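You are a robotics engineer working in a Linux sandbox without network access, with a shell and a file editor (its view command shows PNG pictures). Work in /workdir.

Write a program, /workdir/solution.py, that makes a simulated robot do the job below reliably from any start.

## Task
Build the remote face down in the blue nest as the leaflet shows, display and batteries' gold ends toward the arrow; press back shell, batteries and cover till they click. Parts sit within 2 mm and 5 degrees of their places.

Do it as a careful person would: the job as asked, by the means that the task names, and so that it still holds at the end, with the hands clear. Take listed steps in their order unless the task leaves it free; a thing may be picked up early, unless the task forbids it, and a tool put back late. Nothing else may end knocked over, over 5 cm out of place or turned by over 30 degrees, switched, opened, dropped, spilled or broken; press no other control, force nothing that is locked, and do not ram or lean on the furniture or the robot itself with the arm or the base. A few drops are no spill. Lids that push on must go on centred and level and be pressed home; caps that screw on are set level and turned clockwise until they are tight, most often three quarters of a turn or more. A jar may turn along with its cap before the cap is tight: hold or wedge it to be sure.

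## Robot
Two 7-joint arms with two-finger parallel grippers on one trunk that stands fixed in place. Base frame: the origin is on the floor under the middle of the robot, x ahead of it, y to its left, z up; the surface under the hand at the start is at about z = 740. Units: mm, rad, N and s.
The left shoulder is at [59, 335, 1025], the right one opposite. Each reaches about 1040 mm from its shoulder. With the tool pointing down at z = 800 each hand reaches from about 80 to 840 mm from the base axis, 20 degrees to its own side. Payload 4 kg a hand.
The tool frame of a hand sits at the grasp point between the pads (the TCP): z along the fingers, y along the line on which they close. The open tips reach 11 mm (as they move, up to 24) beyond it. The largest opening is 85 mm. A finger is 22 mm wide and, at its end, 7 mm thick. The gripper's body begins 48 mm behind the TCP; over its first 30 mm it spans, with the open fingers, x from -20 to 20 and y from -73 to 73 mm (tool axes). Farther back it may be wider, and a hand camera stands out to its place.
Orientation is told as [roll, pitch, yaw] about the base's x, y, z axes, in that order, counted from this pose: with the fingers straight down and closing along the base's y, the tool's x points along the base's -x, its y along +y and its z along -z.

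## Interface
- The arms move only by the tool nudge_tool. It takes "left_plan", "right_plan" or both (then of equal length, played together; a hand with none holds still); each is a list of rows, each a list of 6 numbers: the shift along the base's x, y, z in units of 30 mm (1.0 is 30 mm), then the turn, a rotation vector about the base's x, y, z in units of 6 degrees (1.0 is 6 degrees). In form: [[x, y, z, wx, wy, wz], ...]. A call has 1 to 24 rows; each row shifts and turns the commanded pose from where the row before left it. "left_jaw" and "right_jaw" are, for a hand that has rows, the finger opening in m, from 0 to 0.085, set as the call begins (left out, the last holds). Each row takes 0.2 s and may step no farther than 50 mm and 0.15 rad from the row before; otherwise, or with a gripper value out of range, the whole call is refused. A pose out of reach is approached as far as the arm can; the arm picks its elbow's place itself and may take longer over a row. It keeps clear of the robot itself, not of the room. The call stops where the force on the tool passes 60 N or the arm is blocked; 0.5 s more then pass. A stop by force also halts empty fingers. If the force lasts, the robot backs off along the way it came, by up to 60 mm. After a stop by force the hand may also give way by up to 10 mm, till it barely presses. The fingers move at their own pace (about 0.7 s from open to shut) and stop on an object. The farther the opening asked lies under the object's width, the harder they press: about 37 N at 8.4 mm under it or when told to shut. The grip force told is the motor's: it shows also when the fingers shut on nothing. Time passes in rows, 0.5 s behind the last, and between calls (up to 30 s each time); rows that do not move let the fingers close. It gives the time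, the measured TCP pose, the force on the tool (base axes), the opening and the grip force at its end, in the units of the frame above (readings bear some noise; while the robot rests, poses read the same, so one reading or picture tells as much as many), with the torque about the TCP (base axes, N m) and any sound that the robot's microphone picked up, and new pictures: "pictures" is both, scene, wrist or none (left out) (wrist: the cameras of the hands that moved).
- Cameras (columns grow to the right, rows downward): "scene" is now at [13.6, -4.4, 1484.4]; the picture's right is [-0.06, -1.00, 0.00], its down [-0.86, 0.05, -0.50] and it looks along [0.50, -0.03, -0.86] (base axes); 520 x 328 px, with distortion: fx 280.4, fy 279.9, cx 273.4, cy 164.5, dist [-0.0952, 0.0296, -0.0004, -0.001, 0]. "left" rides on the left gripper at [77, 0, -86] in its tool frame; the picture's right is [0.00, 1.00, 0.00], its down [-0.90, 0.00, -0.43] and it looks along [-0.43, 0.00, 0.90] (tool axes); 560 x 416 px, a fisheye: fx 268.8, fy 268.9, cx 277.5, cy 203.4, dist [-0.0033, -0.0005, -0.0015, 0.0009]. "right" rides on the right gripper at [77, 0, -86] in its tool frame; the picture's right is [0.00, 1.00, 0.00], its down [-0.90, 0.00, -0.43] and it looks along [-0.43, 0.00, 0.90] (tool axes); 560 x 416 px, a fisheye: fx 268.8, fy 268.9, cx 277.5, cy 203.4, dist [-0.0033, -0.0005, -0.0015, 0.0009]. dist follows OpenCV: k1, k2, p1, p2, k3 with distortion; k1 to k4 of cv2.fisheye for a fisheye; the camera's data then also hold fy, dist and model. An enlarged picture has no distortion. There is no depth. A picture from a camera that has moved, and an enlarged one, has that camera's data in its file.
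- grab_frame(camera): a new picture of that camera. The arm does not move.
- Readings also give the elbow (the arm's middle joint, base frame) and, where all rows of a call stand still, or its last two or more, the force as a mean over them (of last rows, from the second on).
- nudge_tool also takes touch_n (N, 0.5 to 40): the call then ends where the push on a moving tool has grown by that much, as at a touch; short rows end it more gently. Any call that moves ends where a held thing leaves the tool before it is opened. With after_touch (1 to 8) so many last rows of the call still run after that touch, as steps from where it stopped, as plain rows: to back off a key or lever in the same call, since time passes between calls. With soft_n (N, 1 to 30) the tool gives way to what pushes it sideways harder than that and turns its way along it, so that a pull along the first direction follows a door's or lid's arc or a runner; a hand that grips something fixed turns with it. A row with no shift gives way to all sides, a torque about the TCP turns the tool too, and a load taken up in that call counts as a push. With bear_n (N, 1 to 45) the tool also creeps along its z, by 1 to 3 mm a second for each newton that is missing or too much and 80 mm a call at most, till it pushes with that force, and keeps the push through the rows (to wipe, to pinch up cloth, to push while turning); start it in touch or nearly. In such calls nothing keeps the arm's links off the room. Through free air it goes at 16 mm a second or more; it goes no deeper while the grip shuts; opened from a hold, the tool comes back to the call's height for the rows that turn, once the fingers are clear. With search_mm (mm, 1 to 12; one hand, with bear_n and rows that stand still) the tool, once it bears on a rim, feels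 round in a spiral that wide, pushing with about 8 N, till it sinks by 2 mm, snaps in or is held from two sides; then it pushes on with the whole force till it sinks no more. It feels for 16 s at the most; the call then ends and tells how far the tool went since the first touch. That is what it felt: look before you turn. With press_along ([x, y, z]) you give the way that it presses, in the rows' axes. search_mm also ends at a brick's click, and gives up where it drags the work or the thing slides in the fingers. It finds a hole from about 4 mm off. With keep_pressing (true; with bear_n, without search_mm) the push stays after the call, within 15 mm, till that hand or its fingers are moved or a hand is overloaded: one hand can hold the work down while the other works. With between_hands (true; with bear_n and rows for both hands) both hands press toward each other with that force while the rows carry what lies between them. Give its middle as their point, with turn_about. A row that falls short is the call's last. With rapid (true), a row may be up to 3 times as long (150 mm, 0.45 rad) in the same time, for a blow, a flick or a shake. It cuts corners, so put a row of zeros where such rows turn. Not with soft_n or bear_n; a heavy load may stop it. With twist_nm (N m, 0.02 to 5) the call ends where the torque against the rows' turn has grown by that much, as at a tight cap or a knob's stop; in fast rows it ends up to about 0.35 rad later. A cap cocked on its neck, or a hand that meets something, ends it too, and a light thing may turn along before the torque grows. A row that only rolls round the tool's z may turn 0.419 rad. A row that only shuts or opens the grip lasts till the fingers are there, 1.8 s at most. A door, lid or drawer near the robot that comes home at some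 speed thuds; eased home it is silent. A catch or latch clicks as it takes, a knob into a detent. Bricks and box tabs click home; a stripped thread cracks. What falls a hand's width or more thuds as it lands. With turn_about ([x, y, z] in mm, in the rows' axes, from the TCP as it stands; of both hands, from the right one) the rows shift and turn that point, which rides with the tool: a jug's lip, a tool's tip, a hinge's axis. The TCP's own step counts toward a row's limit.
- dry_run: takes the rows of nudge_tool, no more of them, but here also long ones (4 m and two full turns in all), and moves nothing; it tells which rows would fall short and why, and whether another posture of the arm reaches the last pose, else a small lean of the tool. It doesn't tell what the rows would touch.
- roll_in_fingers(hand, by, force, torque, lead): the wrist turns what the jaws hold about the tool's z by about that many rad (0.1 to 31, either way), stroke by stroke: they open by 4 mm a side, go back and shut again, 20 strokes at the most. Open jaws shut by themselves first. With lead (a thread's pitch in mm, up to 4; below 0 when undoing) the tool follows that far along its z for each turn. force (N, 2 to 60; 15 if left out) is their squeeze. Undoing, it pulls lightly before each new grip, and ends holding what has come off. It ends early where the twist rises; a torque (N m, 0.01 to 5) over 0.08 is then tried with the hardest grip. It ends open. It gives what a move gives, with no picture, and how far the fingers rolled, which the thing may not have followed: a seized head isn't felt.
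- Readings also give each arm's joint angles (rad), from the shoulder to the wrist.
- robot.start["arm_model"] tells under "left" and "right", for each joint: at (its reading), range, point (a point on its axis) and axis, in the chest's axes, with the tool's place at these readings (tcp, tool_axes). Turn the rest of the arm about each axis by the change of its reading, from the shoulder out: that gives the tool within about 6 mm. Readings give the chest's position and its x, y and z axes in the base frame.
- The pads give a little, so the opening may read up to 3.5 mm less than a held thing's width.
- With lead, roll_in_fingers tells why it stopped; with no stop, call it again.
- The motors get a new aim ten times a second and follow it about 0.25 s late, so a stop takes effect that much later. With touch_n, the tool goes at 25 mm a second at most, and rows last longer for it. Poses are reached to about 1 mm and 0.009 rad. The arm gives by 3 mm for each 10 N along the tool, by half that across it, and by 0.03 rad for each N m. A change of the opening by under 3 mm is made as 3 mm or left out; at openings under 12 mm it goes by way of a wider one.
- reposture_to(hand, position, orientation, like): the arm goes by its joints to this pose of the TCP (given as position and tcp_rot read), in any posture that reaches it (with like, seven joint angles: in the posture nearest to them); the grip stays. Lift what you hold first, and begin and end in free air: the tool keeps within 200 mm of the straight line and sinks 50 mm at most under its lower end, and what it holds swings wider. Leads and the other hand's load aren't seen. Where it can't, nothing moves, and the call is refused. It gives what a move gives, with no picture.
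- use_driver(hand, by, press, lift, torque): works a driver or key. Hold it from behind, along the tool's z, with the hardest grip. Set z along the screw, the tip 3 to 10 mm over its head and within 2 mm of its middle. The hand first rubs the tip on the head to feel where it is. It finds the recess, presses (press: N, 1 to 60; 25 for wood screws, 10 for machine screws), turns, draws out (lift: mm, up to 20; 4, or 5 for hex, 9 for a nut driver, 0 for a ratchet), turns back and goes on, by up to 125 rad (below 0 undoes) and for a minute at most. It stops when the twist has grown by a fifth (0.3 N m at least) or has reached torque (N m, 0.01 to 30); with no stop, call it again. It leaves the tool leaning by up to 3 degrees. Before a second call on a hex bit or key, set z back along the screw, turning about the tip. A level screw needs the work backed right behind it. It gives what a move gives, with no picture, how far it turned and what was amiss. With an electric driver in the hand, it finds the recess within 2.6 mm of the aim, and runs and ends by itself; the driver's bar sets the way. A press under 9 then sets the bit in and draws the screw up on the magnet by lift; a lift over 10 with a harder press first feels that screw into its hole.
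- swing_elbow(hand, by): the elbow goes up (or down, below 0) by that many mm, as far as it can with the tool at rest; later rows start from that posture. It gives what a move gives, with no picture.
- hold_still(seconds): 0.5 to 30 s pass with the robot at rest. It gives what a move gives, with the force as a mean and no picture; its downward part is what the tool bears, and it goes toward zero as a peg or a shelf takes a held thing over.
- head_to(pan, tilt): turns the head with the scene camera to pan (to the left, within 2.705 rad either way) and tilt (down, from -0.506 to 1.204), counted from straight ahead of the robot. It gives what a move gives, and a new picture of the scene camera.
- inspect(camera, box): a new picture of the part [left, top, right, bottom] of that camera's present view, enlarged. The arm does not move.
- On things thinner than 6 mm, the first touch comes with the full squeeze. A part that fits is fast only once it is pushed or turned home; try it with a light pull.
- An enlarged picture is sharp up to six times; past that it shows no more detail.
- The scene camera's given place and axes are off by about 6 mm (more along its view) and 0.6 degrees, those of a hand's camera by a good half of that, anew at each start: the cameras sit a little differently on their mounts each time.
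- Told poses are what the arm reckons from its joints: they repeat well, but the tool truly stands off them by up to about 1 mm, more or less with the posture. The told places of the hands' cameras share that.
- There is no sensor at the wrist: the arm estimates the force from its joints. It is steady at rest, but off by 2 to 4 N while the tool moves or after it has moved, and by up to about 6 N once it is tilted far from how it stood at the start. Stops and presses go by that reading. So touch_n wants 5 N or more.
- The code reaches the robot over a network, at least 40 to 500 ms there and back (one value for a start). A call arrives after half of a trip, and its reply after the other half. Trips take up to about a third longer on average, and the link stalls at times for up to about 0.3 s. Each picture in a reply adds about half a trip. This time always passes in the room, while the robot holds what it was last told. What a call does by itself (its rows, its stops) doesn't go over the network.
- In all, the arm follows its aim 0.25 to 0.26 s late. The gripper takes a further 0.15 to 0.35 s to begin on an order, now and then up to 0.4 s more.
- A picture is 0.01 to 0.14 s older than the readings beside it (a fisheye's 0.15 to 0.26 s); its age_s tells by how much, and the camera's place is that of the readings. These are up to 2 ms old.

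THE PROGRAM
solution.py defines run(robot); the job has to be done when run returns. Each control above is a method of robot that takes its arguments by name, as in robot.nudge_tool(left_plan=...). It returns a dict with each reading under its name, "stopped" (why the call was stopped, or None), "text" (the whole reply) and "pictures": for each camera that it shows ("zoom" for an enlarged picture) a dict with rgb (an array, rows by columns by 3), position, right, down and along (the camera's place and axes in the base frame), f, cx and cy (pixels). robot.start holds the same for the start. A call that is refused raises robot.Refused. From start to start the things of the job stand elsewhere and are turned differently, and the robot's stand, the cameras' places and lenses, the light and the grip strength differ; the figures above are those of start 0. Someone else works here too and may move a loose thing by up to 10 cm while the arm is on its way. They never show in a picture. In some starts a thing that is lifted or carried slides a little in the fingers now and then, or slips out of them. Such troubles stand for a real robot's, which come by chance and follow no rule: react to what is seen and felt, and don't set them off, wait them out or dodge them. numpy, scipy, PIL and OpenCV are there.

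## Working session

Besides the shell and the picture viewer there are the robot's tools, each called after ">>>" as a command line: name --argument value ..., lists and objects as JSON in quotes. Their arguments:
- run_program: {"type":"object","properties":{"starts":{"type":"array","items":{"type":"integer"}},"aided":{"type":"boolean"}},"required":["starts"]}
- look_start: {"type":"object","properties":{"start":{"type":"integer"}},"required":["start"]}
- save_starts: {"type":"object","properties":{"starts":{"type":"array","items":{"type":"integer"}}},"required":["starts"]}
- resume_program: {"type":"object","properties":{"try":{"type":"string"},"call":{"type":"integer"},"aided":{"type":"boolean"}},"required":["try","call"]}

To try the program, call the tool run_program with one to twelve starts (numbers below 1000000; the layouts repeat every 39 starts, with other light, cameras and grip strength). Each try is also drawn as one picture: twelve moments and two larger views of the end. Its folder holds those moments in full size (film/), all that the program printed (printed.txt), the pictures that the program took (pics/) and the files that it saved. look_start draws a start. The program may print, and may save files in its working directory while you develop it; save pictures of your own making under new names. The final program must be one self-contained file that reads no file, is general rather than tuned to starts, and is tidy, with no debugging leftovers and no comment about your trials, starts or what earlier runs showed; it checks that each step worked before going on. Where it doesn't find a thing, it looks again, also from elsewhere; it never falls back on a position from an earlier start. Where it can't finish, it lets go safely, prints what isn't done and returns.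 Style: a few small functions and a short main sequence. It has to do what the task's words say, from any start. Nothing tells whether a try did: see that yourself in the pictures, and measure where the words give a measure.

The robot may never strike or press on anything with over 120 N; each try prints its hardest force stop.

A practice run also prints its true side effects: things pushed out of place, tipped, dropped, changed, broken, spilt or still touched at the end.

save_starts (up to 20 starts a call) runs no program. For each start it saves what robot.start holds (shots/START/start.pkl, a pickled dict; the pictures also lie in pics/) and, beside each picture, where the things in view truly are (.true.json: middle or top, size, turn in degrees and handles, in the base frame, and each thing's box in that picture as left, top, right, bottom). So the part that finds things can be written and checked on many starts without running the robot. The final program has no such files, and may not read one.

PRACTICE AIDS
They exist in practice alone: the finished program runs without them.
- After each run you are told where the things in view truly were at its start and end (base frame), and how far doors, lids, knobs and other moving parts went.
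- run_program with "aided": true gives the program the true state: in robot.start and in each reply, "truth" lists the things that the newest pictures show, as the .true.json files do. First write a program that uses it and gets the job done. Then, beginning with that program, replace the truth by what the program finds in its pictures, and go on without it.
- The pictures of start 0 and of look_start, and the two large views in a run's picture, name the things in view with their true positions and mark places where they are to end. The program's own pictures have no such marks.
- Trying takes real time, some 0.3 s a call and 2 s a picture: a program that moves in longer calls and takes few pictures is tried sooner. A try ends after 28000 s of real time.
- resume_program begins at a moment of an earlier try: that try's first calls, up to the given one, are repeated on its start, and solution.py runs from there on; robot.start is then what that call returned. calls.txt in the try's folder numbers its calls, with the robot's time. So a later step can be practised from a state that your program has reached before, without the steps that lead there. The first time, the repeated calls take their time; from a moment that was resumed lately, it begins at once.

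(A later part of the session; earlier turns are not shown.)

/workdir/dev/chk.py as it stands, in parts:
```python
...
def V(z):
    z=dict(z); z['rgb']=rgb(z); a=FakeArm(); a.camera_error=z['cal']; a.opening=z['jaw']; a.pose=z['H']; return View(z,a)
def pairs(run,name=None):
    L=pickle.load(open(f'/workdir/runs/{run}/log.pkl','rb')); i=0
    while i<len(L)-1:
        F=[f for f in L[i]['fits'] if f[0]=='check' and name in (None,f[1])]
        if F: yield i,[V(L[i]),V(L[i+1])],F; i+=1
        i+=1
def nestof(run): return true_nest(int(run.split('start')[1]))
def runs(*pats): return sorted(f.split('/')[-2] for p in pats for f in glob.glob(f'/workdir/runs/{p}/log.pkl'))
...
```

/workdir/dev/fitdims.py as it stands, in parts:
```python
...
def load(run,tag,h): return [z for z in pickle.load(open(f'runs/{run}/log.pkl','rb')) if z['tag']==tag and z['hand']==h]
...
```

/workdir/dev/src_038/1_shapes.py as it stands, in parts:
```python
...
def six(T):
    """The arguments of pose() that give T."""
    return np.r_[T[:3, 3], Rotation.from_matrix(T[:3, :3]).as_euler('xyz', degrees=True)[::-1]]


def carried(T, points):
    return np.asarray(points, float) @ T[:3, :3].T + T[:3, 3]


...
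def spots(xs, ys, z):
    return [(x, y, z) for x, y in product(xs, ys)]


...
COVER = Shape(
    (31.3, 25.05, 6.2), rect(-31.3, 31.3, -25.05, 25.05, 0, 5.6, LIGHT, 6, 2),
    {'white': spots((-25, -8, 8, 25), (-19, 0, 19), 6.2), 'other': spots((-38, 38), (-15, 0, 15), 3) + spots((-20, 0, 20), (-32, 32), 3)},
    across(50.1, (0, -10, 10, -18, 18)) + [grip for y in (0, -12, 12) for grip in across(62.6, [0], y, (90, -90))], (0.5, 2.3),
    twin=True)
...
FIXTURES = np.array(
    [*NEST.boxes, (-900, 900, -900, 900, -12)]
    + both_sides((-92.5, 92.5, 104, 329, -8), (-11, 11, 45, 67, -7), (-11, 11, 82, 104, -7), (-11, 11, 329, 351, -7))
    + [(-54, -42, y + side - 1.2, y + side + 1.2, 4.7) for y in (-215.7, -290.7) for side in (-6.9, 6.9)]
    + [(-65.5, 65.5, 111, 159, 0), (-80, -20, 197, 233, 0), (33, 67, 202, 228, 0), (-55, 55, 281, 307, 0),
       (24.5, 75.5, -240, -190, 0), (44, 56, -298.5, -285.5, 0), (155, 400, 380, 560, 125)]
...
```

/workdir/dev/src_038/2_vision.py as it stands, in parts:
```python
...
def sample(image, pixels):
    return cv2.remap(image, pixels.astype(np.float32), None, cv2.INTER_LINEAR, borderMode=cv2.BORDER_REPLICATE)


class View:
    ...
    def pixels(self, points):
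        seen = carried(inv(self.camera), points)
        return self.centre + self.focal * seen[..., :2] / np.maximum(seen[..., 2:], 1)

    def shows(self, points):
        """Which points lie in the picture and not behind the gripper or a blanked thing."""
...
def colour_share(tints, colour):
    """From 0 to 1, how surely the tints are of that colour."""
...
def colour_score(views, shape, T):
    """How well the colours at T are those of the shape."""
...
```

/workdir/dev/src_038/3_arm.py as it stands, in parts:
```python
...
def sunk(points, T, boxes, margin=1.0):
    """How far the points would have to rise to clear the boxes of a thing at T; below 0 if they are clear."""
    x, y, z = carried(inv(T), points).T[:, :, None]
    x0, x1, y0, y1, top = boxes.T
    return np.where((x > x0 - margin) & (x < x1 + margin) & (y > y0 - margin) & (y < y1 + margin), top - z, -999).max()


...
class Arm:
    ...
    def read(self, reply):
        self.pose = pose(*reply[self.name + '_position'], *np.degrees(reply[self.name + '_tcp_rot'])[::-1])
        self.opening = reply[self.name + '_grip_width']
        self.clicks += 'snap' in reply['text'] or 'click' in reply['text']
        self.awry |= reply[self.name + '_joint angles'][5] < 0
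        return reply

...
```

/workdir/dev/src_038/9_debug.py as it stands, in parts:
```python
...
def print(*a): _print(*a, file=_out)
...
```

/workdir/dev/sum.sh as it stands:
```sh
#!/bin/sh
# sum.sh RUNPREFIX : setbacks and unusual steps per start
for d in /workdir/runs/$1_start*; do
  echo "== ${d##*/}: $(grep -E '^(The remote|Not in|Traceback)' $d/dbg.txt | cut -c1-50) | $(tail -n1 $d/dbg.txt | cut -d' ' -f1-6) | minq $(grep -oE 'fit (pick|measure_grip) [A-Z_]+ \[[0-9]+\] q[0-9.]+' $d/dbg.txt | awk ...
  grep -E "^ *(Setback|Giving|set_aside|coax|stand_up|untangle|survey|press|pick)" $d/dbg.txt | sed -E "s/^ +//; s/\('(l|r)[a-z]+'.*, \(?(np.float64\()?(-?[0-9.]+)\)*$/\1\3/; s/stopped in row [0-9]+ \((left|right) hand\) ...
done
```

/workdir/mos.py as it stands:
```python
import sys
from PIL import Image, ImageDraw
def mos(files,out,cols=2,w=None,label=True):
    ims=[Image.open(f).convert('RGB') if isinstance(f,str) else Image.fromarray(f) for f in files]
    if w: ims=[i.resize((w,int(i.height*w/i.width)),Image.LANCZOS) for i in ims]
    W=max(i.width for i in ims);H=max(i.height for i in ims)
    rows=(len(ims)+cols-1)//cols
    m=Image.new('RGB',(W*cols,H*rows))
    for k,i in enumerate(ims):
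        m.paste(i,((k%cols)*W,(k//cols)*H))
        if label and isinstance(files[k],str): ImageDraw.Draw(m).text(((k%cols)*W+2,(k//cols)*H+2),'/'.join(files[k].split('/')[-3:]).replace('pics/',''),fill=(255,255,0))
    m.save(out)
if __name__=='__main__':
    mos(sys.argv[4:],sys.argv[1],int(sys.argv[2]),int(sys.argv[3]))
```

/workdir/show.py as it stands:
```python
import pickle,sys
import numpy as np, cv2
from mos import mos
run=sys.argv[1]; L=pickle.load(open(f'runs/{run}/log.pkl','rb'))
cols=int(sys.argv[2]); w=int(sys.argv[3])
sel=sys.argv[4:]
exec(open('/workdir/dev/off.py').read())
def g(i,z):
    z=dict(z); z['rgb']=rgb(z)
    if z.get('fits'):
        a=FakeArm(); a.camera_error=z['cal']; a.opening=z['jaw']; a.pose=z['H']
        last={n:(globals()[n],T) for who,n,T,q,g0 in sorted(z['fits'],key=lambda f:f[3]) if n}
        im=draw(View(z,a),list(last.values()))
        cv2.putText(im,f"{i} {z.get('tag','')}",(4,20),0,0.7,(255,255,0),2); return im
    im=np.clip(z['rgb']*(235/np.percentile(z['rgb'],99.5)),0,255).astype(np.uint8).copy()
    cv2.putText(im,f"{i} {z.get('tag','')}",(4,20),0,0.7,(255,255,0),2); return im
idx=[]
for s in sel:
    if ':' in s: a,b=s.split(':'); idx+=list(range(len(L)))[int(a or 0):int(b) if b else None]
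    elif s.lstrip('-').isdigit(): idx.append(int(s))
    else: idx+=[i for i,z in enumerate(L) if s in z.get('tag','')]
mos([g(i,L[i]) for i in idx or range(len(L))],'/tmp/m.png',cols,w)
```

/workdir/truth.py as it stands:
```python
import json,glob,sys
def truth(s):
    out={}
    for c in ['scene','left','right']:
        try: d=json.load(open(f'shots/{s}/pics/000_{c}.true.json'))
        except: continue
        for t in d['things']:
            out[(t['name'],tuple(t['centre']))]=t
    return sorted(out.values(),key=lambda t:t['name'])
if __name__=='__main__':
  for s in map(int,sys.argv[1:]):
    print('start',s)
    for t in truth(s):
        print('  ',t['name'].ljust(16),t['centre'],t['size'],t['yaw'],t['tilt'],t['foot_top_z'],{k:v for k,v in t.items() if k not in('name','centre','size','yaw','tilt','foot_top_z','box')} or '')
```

```bash
cd /workdir; dev/sum.sh 040 900; grep -v "fit drift" runs/040_start27/dbg.txt | cut -c1-220 | head -90
```

```text
== 040_start24: The remote is built. | cpu 45 MB 430 pictures 112 | minq q0.40 measure_grip COVER
set_aside(battery) battery:l-0.1 set_aside(front) front:l7.7 front:l3.5 untangle(circuit) set_aside(circuit) circuit:l-0.2 display:l0.0 keypad:l-0.4 <the grip on the keypad missed> keypad:l-0.4 infrared:l4.1 circuit:l-0.0 back:l0.1 press(back) first:r0.6 first:l-0.1 press(first) second:r0.4 press(second) battery:l0.1 press(battery) 

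== 040_start27: Not in place: front shell, display, keypad, infrar | cpu 40 MB 430 pictures 87 | minq q0.70 pick COVER
set_aside(battery) battery:r0.8 <the grip on the battery cover missed> set_aside(battery) battery:l3.5 <the grip on the battery cover missed> front:l2.2 front:l-0.1 front:l-0.2 front:l-0.1 front:l-0.1 front:l-0.1 front:l-0.2 front:l-0.1 front:l-0.2 front:l-0.1 front:l-0.2 Giving up: the front shell would not go in 

== 040_start28: The remote is built. | cpu 45 MB 435 pictures 109 | minq q0.50 measure_grip WINDOW
untangle(front) set_aside(front) front:l-0.2 front:l-0.2 <left !the held thing left the tool> front:l12.0 display:l0.1 keypad:l0.3 infrared:r8.5 infrared:l0.8 circuit:l-0.1 circuit:l0.1 back:r0.0 press(back) first:r0.2 press(first) second:r0.3 press(second) battery:r-0.3 press(battery) 

== 040_start29: The remote is built. | cpu 37 MB 429 pictures 89 | minq q0.73 measure_grip COVER
front:l-0.1 display:l0.0 keypad:l-0.2 infrared:l0.5 circuit:l-0.3 back:l0.0 press(back) first:l0.8 press(first) second:r0.3 press(second) battery:r0.5 press(battery) 

== 040_start31: The remote is built. | cpu 41 MB 433 pictures 100 | minq q0.61 measure_grip BOARD
set_aside(front) front:l1.7 front:l3.3 display:l0.1 keypad:l1.1 infrared:r0.2 circuit:l-0.1 circuit:l0.1 back:r0.1 press(back) first:r0.2 press(first) second:r0.3 press(second) set_aside(battery) battery:r1.5 battery:r-0.0 press(battery) 

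== 040_start33: The remote is built. | cpu 36 MB 431 pictures 94 | minq q0.28 measure_grip BOARD
front:l0.3 display:l0.5 keypad:l-0.2 infrared:l1.0 circuit:l-0.4 circuit:l0.4 back:r1.1 press(back) first:r1.3 press(first) second:r1.1 press(second) battery:l-0.1 press(battery) 

== 040_start34: The remote is built. | cpu 38 MB 429 pictures 97 | minq q0.56 measure_grip BATTERY
front:l-0.2 display:l-0.0 keypad:l-0.4 keypad:l9.8 set_aside(infrared) infrared:r14.0 infrared:l0.0 circuit:l0.3 back:l0.6 press(back) first:l0.9 press(first) second:l0.5 press(second) battery:r0.3 press(battery) 

take_stock  
      unfold left [ 400.  270. 1020.   10.    0.   -0.] [-0.332, 0.162, -0.578, 1.799, 0.091, 1.208, 2.7] None
      unfold right [ 400. -270. 1020.  -10.    0.    0.] [-0.326, 0.162, -0.572, 1.798, 0.093, 1.211, 2.704] None
  survey  
  measure_nest  
nest [624.94 159.54 752.    -0.32   0.     0.  ] leaflet [190.1 -28.1 -10.5   0.3   0.    0. ] [array([-2.85,  0.41, -2.17, -0.09,  0.08,  0.03]), array([ 2.09, -1.52, -3.21,  0.54,  0.12, -0.06])]
    front shell FRONT [-139.4   -5.5   -6.6  127.8    3.    -4.5]
    display DISPLAY [ 18.4 207.8  -3.6   8.  -14.2  -0.6]
    keypad KEYPAD [ 11.9 362.4  -9.6 -11.5   0.2  -6.7]
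    infrared window WINDOW [  -8.1 -257.4   -7.6 -167.8    1.5    0.3]
    circuit board BOARD [105.8 264.1 -10.2  89.1  -0.1   5. ]
    back shell BACK [   2.5 -135.7   -6.8   -0.1   -0.2    0.3]
    first battery BATTERY [ -45.4 -291.     5.2    0.3   -0.3   -0.2]
    second battery BATTERY [ -46.2 -216.4    4.8    0.    -0.8    0.1]
    battery cover COVER [70.7 25.7 -0.4 89.7  5.   6.8]
locate front shell 
      fit check FRONT [18, 19] q1.00 [-141.4   -5.9   -6.5  128.2    2.7   -3.3] d [ 0.9  1.7  0.3  0.3 -0.3  1.2]
      => front shell FRONT [-141.4   -5.9   -6.5  128.2    2.7   -3.3] 
locate battery cover 
      fit check COVER [20, 21] q0.79 [68.  26.  -0.1 88.6  5.2  3.5] d [ 0.3  2.7  0.  -1.1  0.1 -3.2]
      fit check COVER [20, 21] q0.87 [68.2 25.8 -1.1 89.4  1.5  2.6] d [-0.1 -0.1 -0.5  0.6 -2.1 -0.8]
      fit check COVER [20, 21] q0.79 [ -56.3 -151.2  -16.1 -178.6    1.4    2. ] d [ 0.4  0.6 -0.7 -0.1 -0.3  0.3]
      fit check COVER [20, 21] q0.84 [-113.4  -40.4   -1.2  126.7    2.1   -8.4] d [-0.2 -0.3  0.3  0.1  0.1 -0.2]
      fit check COVER [20, 21] q0.81 [-140.2  -10.8   -8.3  129.7    6.    -5.3] d [ 0.   0.1 -0.1  0.1 -0.2  0. ]
      => battery cover COVER [-112.9  -40.1   -1.2  126.5    2.1   -8.4] 
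set_aside battery cover 
  pick battery cover ('right', array([ -0. ,  -9.3,  20.2,  90. , -12. ,   0. ]), 62.6, np.float64(0.8))
      fit pick COVER [22] q0.71 [-111.8  -39.1   -0.9  127.2    2.2   -8.3] d [ 0.1 -1.5  0.   0.7  0.   0. ]
      mv r t172 [-107.4  -34.5   19.4 -142.6   -3.8    2.1] miss [-0.2  0.1 -0.3] F [0.7, -0.5, -1.4] w 69.2 0.0   
      mv r t174 [-107.3  -34.5   19.5 -142.7   -3.8    2.1] miss  F [0.8, -0.6, -1.5] w 59.2 0.1   
      mv r t176 [-107.3  -34.5   19.5 -142.6   -3.8    2.1] miss  F [0.7, -0.6, -1.4] w 69.2 0.0   
Setback: the grip on the battery cover missed
locate front shell 
      fit check FRONT [23, 24] q0.92 [-143.7   -4.7   -6.4  128.9    2.9   -3.2] d [2.3 1.1 0.3 0.7 0.1 0.1]
      => front shell FRONT [-143.7   -4.7   -6.4  128.9    2.9   -3.2] 
locate battery cover 
      fit check COVER [25, 26] q0.76 [-115.7  -39.6   -2.6  129.     3.1   -9. ] d [ 2.1  2.1 -1.1  2.6  0.7 -0.7]
      => battery cover COVER [-115.7  -39.6   -2.6  129.     3.1   -9. ] 
set_aside battery cover 
  pick battery cover ('left', array([ -0.1,  -9.5,  21.2, -90. ,  12. ,   0. ]), 62.6, np.float64(3.5))
      fit pick COVER [27] q0.70 [-116.7  -40.5   -2.8  129.1    3.1   -9. ] d [-0.   1.4 -0.   0.1 -0.   0. ]
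      mv l t211 [-113.2  -35.9   18.    39.2    3.1   -3. ] miss [-0.5 -0.  -0.2] F [-0.1, 1.1, 0.9] w 69.2 0.0   
      mv l t213 [-113.2  -36.    18.4   39.2    3.    -3. ] miss  F [-0.5, 1.3, 1.2] w 58.5 0.1   
      mv l t215 [-113.1  -36.    18.4   39.2    3.    -3. ] miss  F [-0.4, 1.3, 1.2] w 69.2 0.1   
Setback: the grip on the battery cover missed
locate front shell 
      fit check FRONT [28, 29] q1.00 [-145.9   -3.5   -6.1  129.5    2.9   -4.2] d [ 2.3  0.9  0.5  0.6 -0.  -1. ]
      => front shell FRONT [-145.9   -3.5   -6.1  129.5    2.9   -4.2] 
locate battery cover 
      fit check COVER [30, 31] q0.76 [-117.6  -37.8   -4.6  129.5    3.5   -1.9] d [ 2.7  0.7 -1.8  0.6  0.3  7.1]
      fit check COVER [30, 31] q0.89 [-142.5   -7.3   -6.8  129.3    6.4   -2.4] d [ 0.  -0.  -0.  -0.   0.  -0.1]
      fit check COVER [30, 31] q0.77 [-117.6  -37.8   -4.6  129.5    3.4   -1.4] d [-2.7 -0.  -0.1 -0.   1.5  0.2]
      fit check COVER [30, 31] q0.63 [-128.4  -24.7   -4.5  129.5    3.5    2.5] d [-0.   0.1  0.6  0.1 -0.4  2.1]
      => battery cover COVER [-142.5   -7.3   -6.8  129.3    6.4   -2.4] 
locate front shell 
      fit check FRONT [32, 33] q0.98 [-146.1   -3.3   -6.6  129.5    2.8   -3.3] d [ 0.3  0.  -0.5 -0.  -0.2  0.9]
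      => front shell FRONT [-146.1   -3.3   -6.6  129.5    2.8   -3.3] 
pick front shell ('left', array([ 36.7,   0. ,  22.8,  -0. , -22. ,  -0. ]), 50.6, np.float64(2.2))
      fit pick FRONT [34] q0.99 [-146.    -3.2   -6.6  129.5    2.8   -3.3] d [-0.  -0.1  0.   0.   0.  -0. ]
      mv l t248 [-170.9   24.7   13.6  130.8  -19.1   -3.4] miss [ 0.1 -0.3 -0.1] F [1.1, 2.5, 1.2] w 56.5 0.1   
      mv l t251 [-171.    24.8   13.5  130.7  -19.    -3.4] miss  F [0.9, 2.4, 1.5] w 50.5 17.8   
insert  
      fit measure_grip FRONT [35] q0.86 [ 0.6 -0.5 25.6  0.2 -0.1 -0.2] d [ 0.7 -0.3  0.3  0.   0.1 -0.1]
      fit measure_grip FRONT [35] q0.86 [ 0.5 -0.5 25.7  0.2 -0.1 -0.3] d [ 0.6 -0.3  0.4  0.   0.1 -0.1]
      fit measure_grip FRONT [36] q0.93 [-0.2  0.1 10.4  0.2 -0.  -0.2] d [-0.3  0.2  0.  -0.   0.1 -0. ]
      fit measure_grip FRONT [36] q0.93 [-0.3  0.1 10.4  0.2 -0.  -0.3] d [-0.3  0.2  0.   0.   0.1 -0. ]
      mv l t266 [ 36.6  -0.7  27.1  -0.1 -22.    0.4] miss [ 0.7 -0.5  8.6] F [-1.3, 1.4, 0.0] w 50.5 17.4 stopped in row 5 (left hand): the force on the tool changed by as much as was asked; the c  
      mv l t269 [ 35.6   0.5  28.3   0.1 -22.   -0.1] miss  F [-0.7, 1.3, -0.2] w 56.0 0.1   
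locate front shell 
      fit check FRONT [37, 38] q0.93 [ 0.3  0.   3.9  0.3 -3.3  0.5] d [ 0.5  0.3  4.1  0.2 -3.3  0.5]
      => front shell FRONT [ 0.4  0.2  3.9  0.2 -3.3  0.5] off [ 0.4  0.2  3.9  0.2 -3.3  0.5]
pick front shell ('left', array([ 0. ,  0. , 21.3, -0. ,  0. ,  0. ]), 50.6, np.float64(-0.1))
      fit pick FRONT [39] q0.96 [ 0.1  0.1  3.8  0.3 -3.2  0.5] d [-0.3 -0.1 -0.   0.1  0.  -0. ]
      mv l t285 [-0.9 -1.1 24.6  0.4 -3.2  0.3] miss [ 0.1 -1.1  0.2] F [-0.8, 2.6, 0.4] w 56.8 0.1   
      mv l t287 [-0.7 -0.6 25.   0.4 -3.   0.3] miss  F [-1.4, 1.2, 0.5] w 50.5 18.3   
insert  
      fit measure_grip FRONT [40] q0.85 [-0.7 -0.2 25.9 -0.2  0.  -0. ] d [ 0.1 -0.4 -0.  -0.1  0.2 -0.3]
      fit measure_grip FRONT [40] q0.85 [-0.7 -0.2 25.9 -0.2  0.  -0.5] d [ 0.1 -0.4 -0.1 -0.1  0.2 -0.8]
      fit measure_grip FRONT [41] q0.89 [ 0.1 -0.3 11.1 -0.2  0.2 -0.1] d [ 0.  -0.1  0.2  0.1  0.2 -0.1]
      fit measure_grip FRONT [41] q0.88 [ 0.1 -0.3 11.2 -0.2  0.2 -0.5] d [ 0.  -0.1  0.3  0.1  0.2 -0.5]
      mv l t297 [ 0.1 -0.5 24.6  0.1 -0.6  0.4] miss [ 0.1 -0.5  6.6] F [-0.1, 1.7, 0.9] w 50.5 18.3 stopped in row 6 (left hand): the force on the tool changed by as much as was asked; the c  
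      mv l t300 [-0.7  0.7 25.9  0.6  0.2  0.4] miss  F [0.5, 1.6, -0.5] w 55.5 0.1   
locate front shell 
      fit check FRONT [42, 43] q0.96 [-0.7  0.6  3.8  0.5 -2.5  1.2] d [-0.6  1.1  3.8  0.4 -2.5  1.2]
      => front shell FRONT [-0.4  0.8  3.6  0.3 -2.6  1.3] off [-0.4  0.8  3.6  0.3 -2.6  1.3]
pick front shell ('left', array([ 0. ,  0. , 21.3,  0. ,  0. , -0. ]), 50.6, np.float64(-0.2))
      fit pick FRONT [44] q0.95 [-0.6  0.   3.6  0.5 -2.6  1.3] d [-0.2 -0.8  0.   0.1 -0.  -0. ]
      mv l t320 [-1.4 -0.5 23.9  0.4 -2.5  1.3] miss [ 0.1 -0.1 -0.3] F [-1.3, 0.4, 0.7] w 57.2 0.1   
      mv l t323 [-1.6 -0.6 24.1  0.4 -2.5  1.2] miss  F [-1.4, 0.4, 0.9] w 50.5 17.9   
insert  
```

View /workdir/runs/040_start27/film.png

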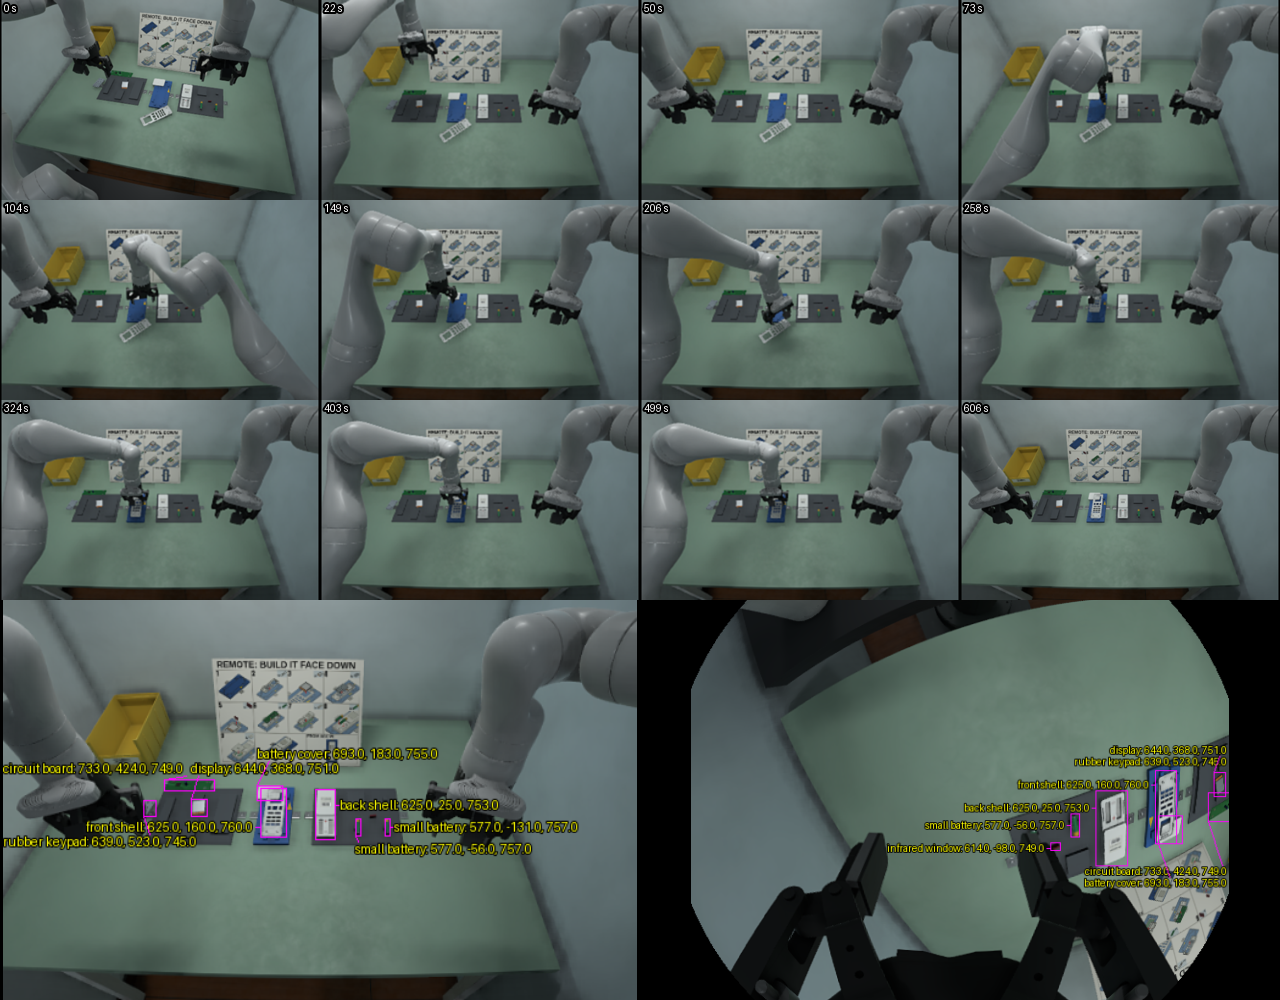

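```bash
cd /workdir && cat crop.py; cat dev/chk.py; python3 show.py 040_start27 2 640 20 21
```

```text
"""crop.py RUN cols width mm [SHAPE] idx... : crops round the last best non-nest fit, with overlay"""
import sys,pickle
exec(open('/workdir/dev/off.py').read())
L=pickle.load(open(f'runs/{sys.argv[1]}/log.pkl','rb')); mm=float(sys.argv[4]); w=int(sys.argv[3]); out=[]
want=None
for i in sys.argv[5:]:
    if not i.lstrip('-').isdigit(): want=i; continue
    i=int(i)
    z=dict(L[i]); z['rgb']=rgb(z); a=FakeArm(); a.camera_error=z['cal']; a.opening=z['jaw']; a.pose=z['H']; v=View(z,a)
    who,n,T,q,g=max([f for f in z['fits'] if f[1] not in('NEST','RIM') and f[0]!='follow_shell' and want in (None,f[1])],key=lambda f:f[3])
    c=v.pixels(T[:3,3]); r=mm/2*v.focal/carried(inv(v.camera),T[:3,3])[2]; k=w/2/r
    M=np.float32([[k,0,w/2-k*c[0]],[0,k,w/2-k*c[1]]])
    im=cv2.warpAffine(np.clip((z['rgb']/np.percentile(z['rgb'],99.5))**.8*245,0,255).astype(np.uint8),M,(w,w),flags=cv2.INTER_CUBIC)
    P=carried(T,outline(globals()[n],T,v.camera[:3,3])[0])
    for u in (v.pixels(P[v.shows(P)])-c)*k+w/2: cv2.circle(im,(int(u[0]*16),int(u[1]*16)),16,(255,0,255),-1,cv2.LINE_AA,4)
    cv2.putText(im,f"{i} {n} {q:.2f}",(4,20),0,0.6,(255,255,0),2); out.append(im)
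mos(out,'/tmp/m.png',int(sys.argv[2]),w)
exec(open('/workdir/dev/off.py').read())
def V(z):
    z=dict(z); z['rgb']=rgb(z); a=FakeArm(); a.camera_error=z['cal']; a.opening=z['jaw']; a.pose=z['H']; return View(z,a)
def pairs(run,name=None):
    L=pickle.load(open(f'/workdir/runs/{run}/log.pkl','rb')); i=0
    while i<len(L)-1:
        F=[f for f in L[i]['fits'] if f[0]=='check' and name in (None,f[1])]
        if F: yield i,[V(L[i]),V(L[i+1])],F; i+=1
        i+=1
def nestof(run): return true_nest(int(run.split('start')[1]))
def runs(*pats): return sorted(f.split('/')[-2] for p in pats for f in glob.glob(f'/workdir/runs/{p}/log.pkl'))
def multi(views, shape, guess, doubt):
    tries=[fit(views,shape,guess@pose(x,y),(1.2,.7,.5),doubt) for x,y in product((-1.3,0,1.3),repeat=2)]
    return max(tries+[fit(views,shape,guess,(4,3,2,1.2,.7,.5),doubt)],key=lambda f:f[1])
```

View /tmp/m.png

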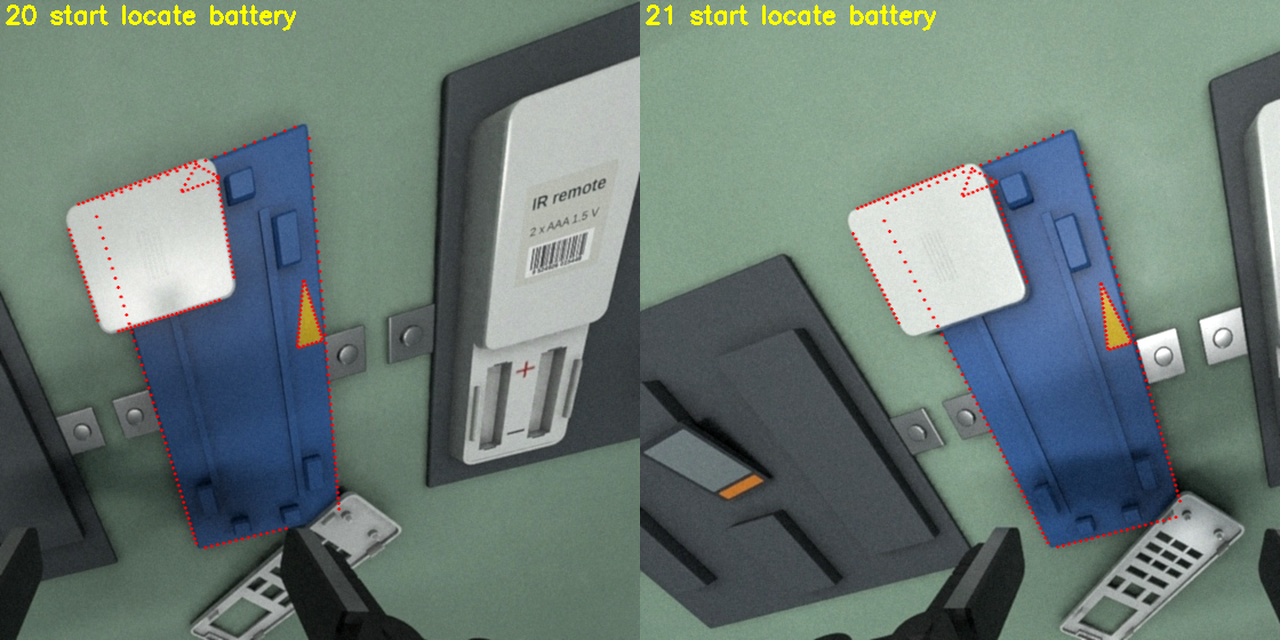

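```bash
cd /workdir && cat dev/off.py; cat > /tmp/cv.py <<'E'
exec(open('/workdir/dev/chk.py').read())
np.set_printoptions(suppress=True,precision=1,linewidth=200)
C2=replace(COVER,colours={'white':spots(np.linspace(-26,26,9),np.linspace(-20,20,7),6.2),'other':COVER.colours['other']})
for run in runs('037*','038*','039*','040*'):
    N=nestof(run)
    for i,vs,F in pairs(run,'COVER'):
        for who,n,T,q,g in F:
            r=six(inv(N)@T)
            if norm(r[:2]-[-45,0])<5 or q<0.5: continue
            w=max(colour_share(sample(v.tints,v.pixels(carried(T,C2.colours['white']))[None])[0],'white')[v.shows(carried(T,C2.colours['white']))].sum()/63 for v in vs)
            print(run,i,r,'q%.2f'%q,'col %.2f'%colour_score(vs,COVER,T),'white %.2f'%w,'sunk %.1f'%sunk(carried(T,COVER.underside),N,FIXTURES,-2))
E
python3 /tmp/cv.py
```

```text
"""offline helpers: load the real source without the task, and logged pictures as Views"""
import sys, glob, pickle, time
sys.path.insert(0,'/workdir')
for f in ('1_shapes','2_vision'): exec(open(f'/workdir/src/{f}.py').read())
from truth import truth
from mos import mos
np.set_printoptions(suppress=True,linewidth=200,precision=2)
MOUNT=pose(-77,0,86); MOUNT[:3,:3]=np.array([[0,1,0],[.9026,0,.4305],[.4305,0,-.9026]]).T
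class FakeArm:
    def __init__(s): s.mount=MOUNT; s.camera_error=np.eye(4); s.opening=85
def rgb(z): return z['rgb'] if z['rgb'].ndim==3 else cv2.imdecode(z['rgb'],1)
def views(path,arms=None,keep=lambda z:True):
    arms=arms or {'left':FakeArm(),'right':FakeArm()}; V=[]
    for z in pickle.load(open(path,'rb')):
        if not keep(z): continue
        a=arms.get(z.get('hand'))
        if a: a.opening=z.get('jaw',85); a.pose=camera_pose(z)@inv(MOUNT)
        z['rgb']=rgb(z)
        if 'cal' in z and a: a.pose=z['H']; a.camera_error=z['cal']
        v=View(z,a); v.z=z; V.append(v)
    return V,arms
def true_nest(s):
    b1=max([t for t in truth(s%39) if t['name']=='small battery'],key=lambda t:t['centre'][1])
    return pose(b1['centre'][0]+48,b1['centre'][1]+215.7,752)
def draw(v,items,reach=None):
    im=np.clip(v.rgb*(235/np.percentile(v.rgb,99.5)),0,255).astype(np.uint8).copy()
    for shape,T in items:
        P=carried(T,outline(shape,T,v.camera[:3,3])[0])
        for u in v.pixels(P[v.shows(P)]): cv2.circle(im,(int(u[0]*16),int(u[1]*16)),12,(255,0,0),-1,cv2.LINE_AA,4)
    return im
SH={'front shell':FRONT,'back shell':BACK,'rubber keypad':KEYPAD,'display':DISPLAY,'circuit board':BOARD,'battery cover':COVER,'infrared window':WINDOW,'small battery':BATTERY}Traceback (most recent call last):
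  File "/tmp/cv.py", line 11, in <module>
    print(run,i,r,'q%.2f'%q,'col %.2f'%colour_score(vs,COVER,T),'white %.2f'%w,'sunk %.1f'%sunk(carried(T,COVER.underside),N,FIXTURES,-2))
                                                                                           ^^^^
NameError: name 'sunk' is not defined
```

```bash
cd /workdir && sed -i "s/for f in ('1_shapes','2_vision'):/for f in ('1_shapes','2_vision','3_arm','4_bench','5_task'):/" dev/off.py && python3 /tmp/cv.py
```

```text
037_start2 80 [-150.  -347.7  -11.4  134.3    0.1    0.5] q1.00 col 1.00 white 1.00 sunk -0.3
037_start2 80 [-150.  -347.7  -11.4  134.3    0.1    0.5] q1.00 col 1.00 white 1.00 sunk -0.3
037_start22 86 [ 219.1 -254.3  -11.9   97.7   -0.8    0.8] q1.00 col 1.00 white 1.00 sunk 0.7
037_start22 86 [ 219.1 -254.3  -11.9   97.7   -0.8    0.7] q1.00 col 1.00 white 1.00 sunk 0.6
037_start22 89 [-184.7 -180.7  -11.7   -0.    -1.    -0.9] q0.99 col 1.00 white 1.00 sunk 0.6
037_start22 89 [-184.7 -180.7  -11.7   -0.    -1.    -0.9] q0.99 col 1.00 white 1.00 sunk 0.6
037_start3 83 [-101.1 -382.8  -11.9   83.     1.2   -1.2] q1.00 col 1.00 white 1.00 sunk 1.1
037_start3 83 [-101.1 -382.8  -11.9   83.     1.2   -1.2] q1.00 col 1.00 white 1.00 sunk 1.1
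038_start10 80 [  21.9 -193.7   -1.9   89.7    3.7   -6. ] q1.00 col 1.00 white 1.00 sunk 1.0
038_start12 85 [-246.5 -258.8  -11.6 -176.2    0.4   -0.2] q1.00 col 1.00 white 1.00 sunk -0.0
038_start25 86 [-182.7  -73.5  -11.9   37.4   -1.    -1.7] q1.00 col 1.00 white 1.00 sunk 1.2
038_start4 80 [-124.  -291.2  -12.2   97.4    0.6   -1.6] q1.00 col 1.00 white 1.00 sunk 1.2
038_start4 83 [-170.   -60.6  -11.9    0.8   -1.     0.5] q1.00 col 1.00 white 1.00 sunk 0.6
038_start5 93 [  31.  -188.    -2.6  137.     7.6    4.2] q1.00 col 1.00 white 1.00 sunk 1.8
038_start6 80 [  11.6 -144.9   -7.4  157.9    2.9    0.5] q0.99 col 1.00 white 1.00 sunk 1.2
038_start9 83 [  90.6 -112.8   -9.9  130.    -0.1    4.2] q1.00 col 1.00 white 1.00 sunk 2.1
039_start13 80 [   2.7 -427.3  -11.9  142.7    0.2    0.1] q1.00 col 1.00 white 1.00 sunk 0.0
039_start13 83 [ -46.9 -399.    -9.6  135.2    0.6   -7.6] q0.94 col 0.62 white 0.89 sunk 1.2
039_start13 83 [ -47.7 -408.5   -9.    45.     0.     0.6] q0.50 col 0.56 white 0.78 sunk -2.7
039_start13 83 [ -38.  -407.7   -9.2  134.9   -0.3   -8. ] q0.52 col 0.56 white 0.88 sunk 0.9
039_start15 87 [-168.8 -220.2  -12.8  141.    -0.1    0.7] q1.00 col 1.00 white 1.00 sunk 1.1
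039_start17 91 [ 109.  -317.3   -9.8   71.2    0.4    4.1] q1.00 col 1.00 white 1.00 sunk 0.5
039_start18 85 [-92.2 -95.3  -9.9  93.7   1.9  -2.4] q1.00 col 1.00 white 1.00 sunk 1.3
039_start19 85 [  49.6 -118.2   -8.   151.8   -0.     0.3] q1.00 col 1.00 white 1.00 sunk 0.2
039_start20 83 [-125.1 -298.9   -9.5   37.3   -2.4   -1.6] q1.00 col 1.00 white 1.00 sunk -0.2
039_start21 85 [-142.9 -329.9  -12.4  101.6   -0.2    0. ] q1.00 col 1.00 white 1.00 sunk 0.6
040_start24 20 [-2.4  5.9  1.  65.5  1.4  1.8] q0.96 col 1.00 white 1.00 sunk -1.4
040_start24 103 [-255.6 -110.4  -11.5   -0.2   -0.3    1.9] q0.84 col 1.00 white 1.00 sunk 0.4
040_start27 20 [68.1 25.5 -0.1 88.3  5.2  3.5] q0.79 col 1.00 white 1.00 sunk 4.4
040_start27 20 [68.3 25.3 -1.1 89.1  1.5  2.6] q0.87 col 1.00 white 1.00 sunk 5.5
040_start27 20 [ -57.2 -151.1  -16.1 -178.9    1.4    2. ] q0.79 col 0.75 white 0.71 sunk 9.7
040_start27 20 [-113.7  -40.    -1.2  126.3    2.1   -8.4] q0.84 col 0.64 white 0.55 sunk -3.9
040_start27 20 [-140.4  -10.2   -8.3  129.4    6.    -5.3] q0.81 col 0.55 white 0.45 sunk 1.9
040_start27 25 [-116.   -39.2   -2.6  128.6    3.1   -9. ] q0.76 col 0.89 white 0.88 sunk -3.1
040_start27 30 [-117.9  -37.3   -4.6  129.1    3.5   -1.9] q0.76 col 0.76 white 0.77 sunk 1.0
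040_start27 30 [-142.6   -6.7   -6.8  129.     6.4   -2.4] q0.89 col 0.79 white 0.69 sunk -0.6
040_start27 30 [-117.9  -37.3   -4.6  129.1    3.4   -1.4] q0.77 col 0.76 white 0.76 sunk 1.2
040_start27 30 [-128.6  -24.1   -4.5  129.1    3.5    2.5] q0.63 col 0.68 white 0.72 sunk 1.9
040_start28 100 [ -57.4 -359.4   -9.1   19.3   -0.9    3.3] q1.00 col 1.00 white 1.00 sunk -0.7
040_start29 80 [ 110.9 -309.9   -9.2   30.6    3.2    3. ] q1.00 col 1.00 white 1.00 sunk 0.3
040_start31 88 [111.4 -42.9  -6.4  78.8  -0.6  10.8] q1.00 col 1.00 white 1.00 sunk 0.4
040_start31 91 [-169.5  -44.7  -11.9    0.     1.    -0.7] q1.00 col 1.00 white 1.00 sunk 0.8
040_start33 85 [-178.9  -42.5  -11.8   20.8    0.1   -0.3] q1.00 col 1.00 white 1.00 sunk -0.0
040_start34 88 [-199.8 -344.   -12.5 -177.4    0.2   -0.1] q1.00 col 1.00 white 1.00 sunk 0.7
```

```bash
cd /workdir && grep -v "fit drift" runs/040_start24/dbg.txt | cut -c1-200 | sed -n '/^locate infrared/,/^pick circuit/p'; grep -n "fit check BACK" runs/040_start24/dbg.txt | cut -c1-100; grep -n "fit check BOARD" runs/040_start24/dbg.txt | cut -c1-100
```

```text
locate infrared window 
      fit check WINDOW [57, 58] q0.94 [  19.4 -288.2   -7.5 -167.7    0.1    1.1] d [ 0.2 -0.6  1.8  0.1 -0.  -0. ]
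      => infrared window WINDOW [  19.4 -288.2   -7.5 -167.7    0.1    1.1] 
pick infrared window ('left', array([  4.6,   0. ,  29.3, 180. , -32. ,   0. ]), 18, np.float64(4.1))
      fit pick WINDOW [59] q0.85 [  20.1 -286.8   -7.5 -167.9    0.1    1.1] d [-1.1 -1.2  0.  -0.2 -0.  -0. ]
      mv l t406 [  15.3 -287.7   21.    13.   -32.    -1.3] miss [-0.3 -0.4 -0.1] F [-1.2, -1.2, 0.6] w 24.1 0.1   
      mv l t409 [  15.2 -287.8   21.    13.   -32.    -1.3] miss  F [-1.1, -1.1, 0.5] w 17.9 17.4   
insert  
      fit measure_grip WINDOW [60] q0.80 [ 72.8  -0.3  29.  180.    0.2   0.2] d [-0.3 -0.  -0.   0.   0.   0. ]
      fit measure_grip WINDOW [60] q0.85 [ 73.6  -0.3  28.6 178.9   0.3   0.2] d [-1.2  0.  -0.5 -1.   0.1 -0. ]
      fit measure_grip WINDOW [61] q0.93 [ 72.9   0.6  12.8 179.9   0.3   0.2] d [ 0.5 -0.  -0.1 -0.1  0.  -0. ]
      fit measure_grip WINDOW [61] q0.95 [ 73.7   0.6  12.3 178.3   0.3   0.2] d [-0.4  0.  -0.6 -1.6  0.1 -0. ]
      mv l t419 [ 68.6   0.7  30.5   0.2 -31.8  -0.3] miss [0.2 0.1 1.8] F [-1.6, 0.1, 5.4] w 17.9 17.6   
      mv l t421 [ 68.6   0.7  28.6  -0.1 -31.8   0.3] miss  F [0.1, -1.3, 1.3] w 23.1 0.1   
locate infrared window 
      fit follow_shell RIM [62, 63] q0.93 [ 0.7  0.4 -0.1  0.1 -0.1 -0. ] d [ 0.1  0.1  0.1  0.1 -0.   0. ]
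      fit check WINDOW [62, 63] q0.65 [ 73.4   0.8   2.  179.2   1.   -0. ] d [-0.1 -0.2 -0.1 -0.8  1.   0. ]
      fit check FALLEN_WINDOW [62, 63] q0.50 [76.2  0.9  7.9  3.9  0.4  0.4] d [ -5.1  -0.6   7.2 -19.6   0.2   0.2]
      fit check WINDOW [62, 63] q0.44 [84.   4.2 -8.   7.1  0.4  1.1] d [  3.   -0.6  -1.7 -12.5   0.6   0.6]
      fit check WINDOW [62, 63] q0.50 [74.4  0.9  0.7 -2.9 -0.9  0.3] d [-1.   0.   0.1 -6.2  0.2  0.2]
      fit check FALLEN_WINDOW [62, 63] q0.60 [ 76.4   0.7   7.7 179.9  -0.5   0.7] d [-0.  -0.  -0.   0.6 -0.2  0.2]
      => infrared window WINDOW [ 73.    0.2   2.1 179.2   1.   -0. ] off [-0.4 -0.3  0.1 -0.9  1.  -0. ]
locate circuit board 
      fit check BOARD [64, 65] q0.92 [-219.4   30.3  -12.    -6.4   -0.1    0.2] d [ 0.9  1.1 -0.  -6.6 -0.1  0.2]
      => circuit board BOARD [-219.4   30.3  -12.    -6.4   -0.1    0.2] 
pick circuit board ('left', array([ 4.6,  0. , 29. ,  0. ,  0. ,  0. ]), 8, np.float64(-0.0))
181:      fit check BACK [71, 72] q0.88 [ -99.1 -100.2   -9.5   -7.6   -1.3   -2. ] d [-0.1  1.2  0.
197:      fit check BACK [76, 77] q0.76 [1.3 0.6 4.8 0.2 0.5 0.4] d [ 1.4  0.3 -1.3  0.1  0.5  0.4]
203:      fit check BACK [78, 79] q0.92 [ 0.4  0.4  4.2 -0.   0.   0. ] d [ 0.4  0.4  1.5 -0.2 -0.6 
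64:      fit check BOARD [35, 36] q0.92 [ 12.1 193.5   0.2 -73.    0.2   2.1] d [-0.7  0.1 -0.6 -0. 
159:      fit check BOARD [64, 65] q0.92 [-219.4   30.3  -12.    -6.4   -0.1    0.2] d [ 0.9  1.1 -0
177:      fit check BOARD [69, 70] q1.00 [-0.4  0.6  4.5  0.1  0.4 -0.2] d [ 0.2  0.2 -0.1  0.1  0.4
```

```bash
cd /workdir && python3 - <<'E'
exec(open('/workdir/dev/chk.py').read())
L=pickle.load(open('runs/040_start24/log.pkl','rb')); N=nestof('040_start24'); out=[]
for i in (62,63,69,70,76,77,78,79):
    v=V(L[i]); P=carried(N,[73,0,8]); c=v.pixels(P); r=30*v.focal/carried(inv(v.camera),P)[2]; w=320;k=w/2/r
    M=np.float32([[k,0,w/2-k*c[0]],[0,k,w/2-k*c[1]]])
    out.append(cv2.warpAffine(np.clip((v.rgb/np.percentile(v.rgb,99.5))**.8*245,0,255).astype(np.uint8),M,(w,w),flags=cv2.INTER_CUBIC))
mos(out,'/tmp/m.png',4,320)
E
```

```text
(no output)
```

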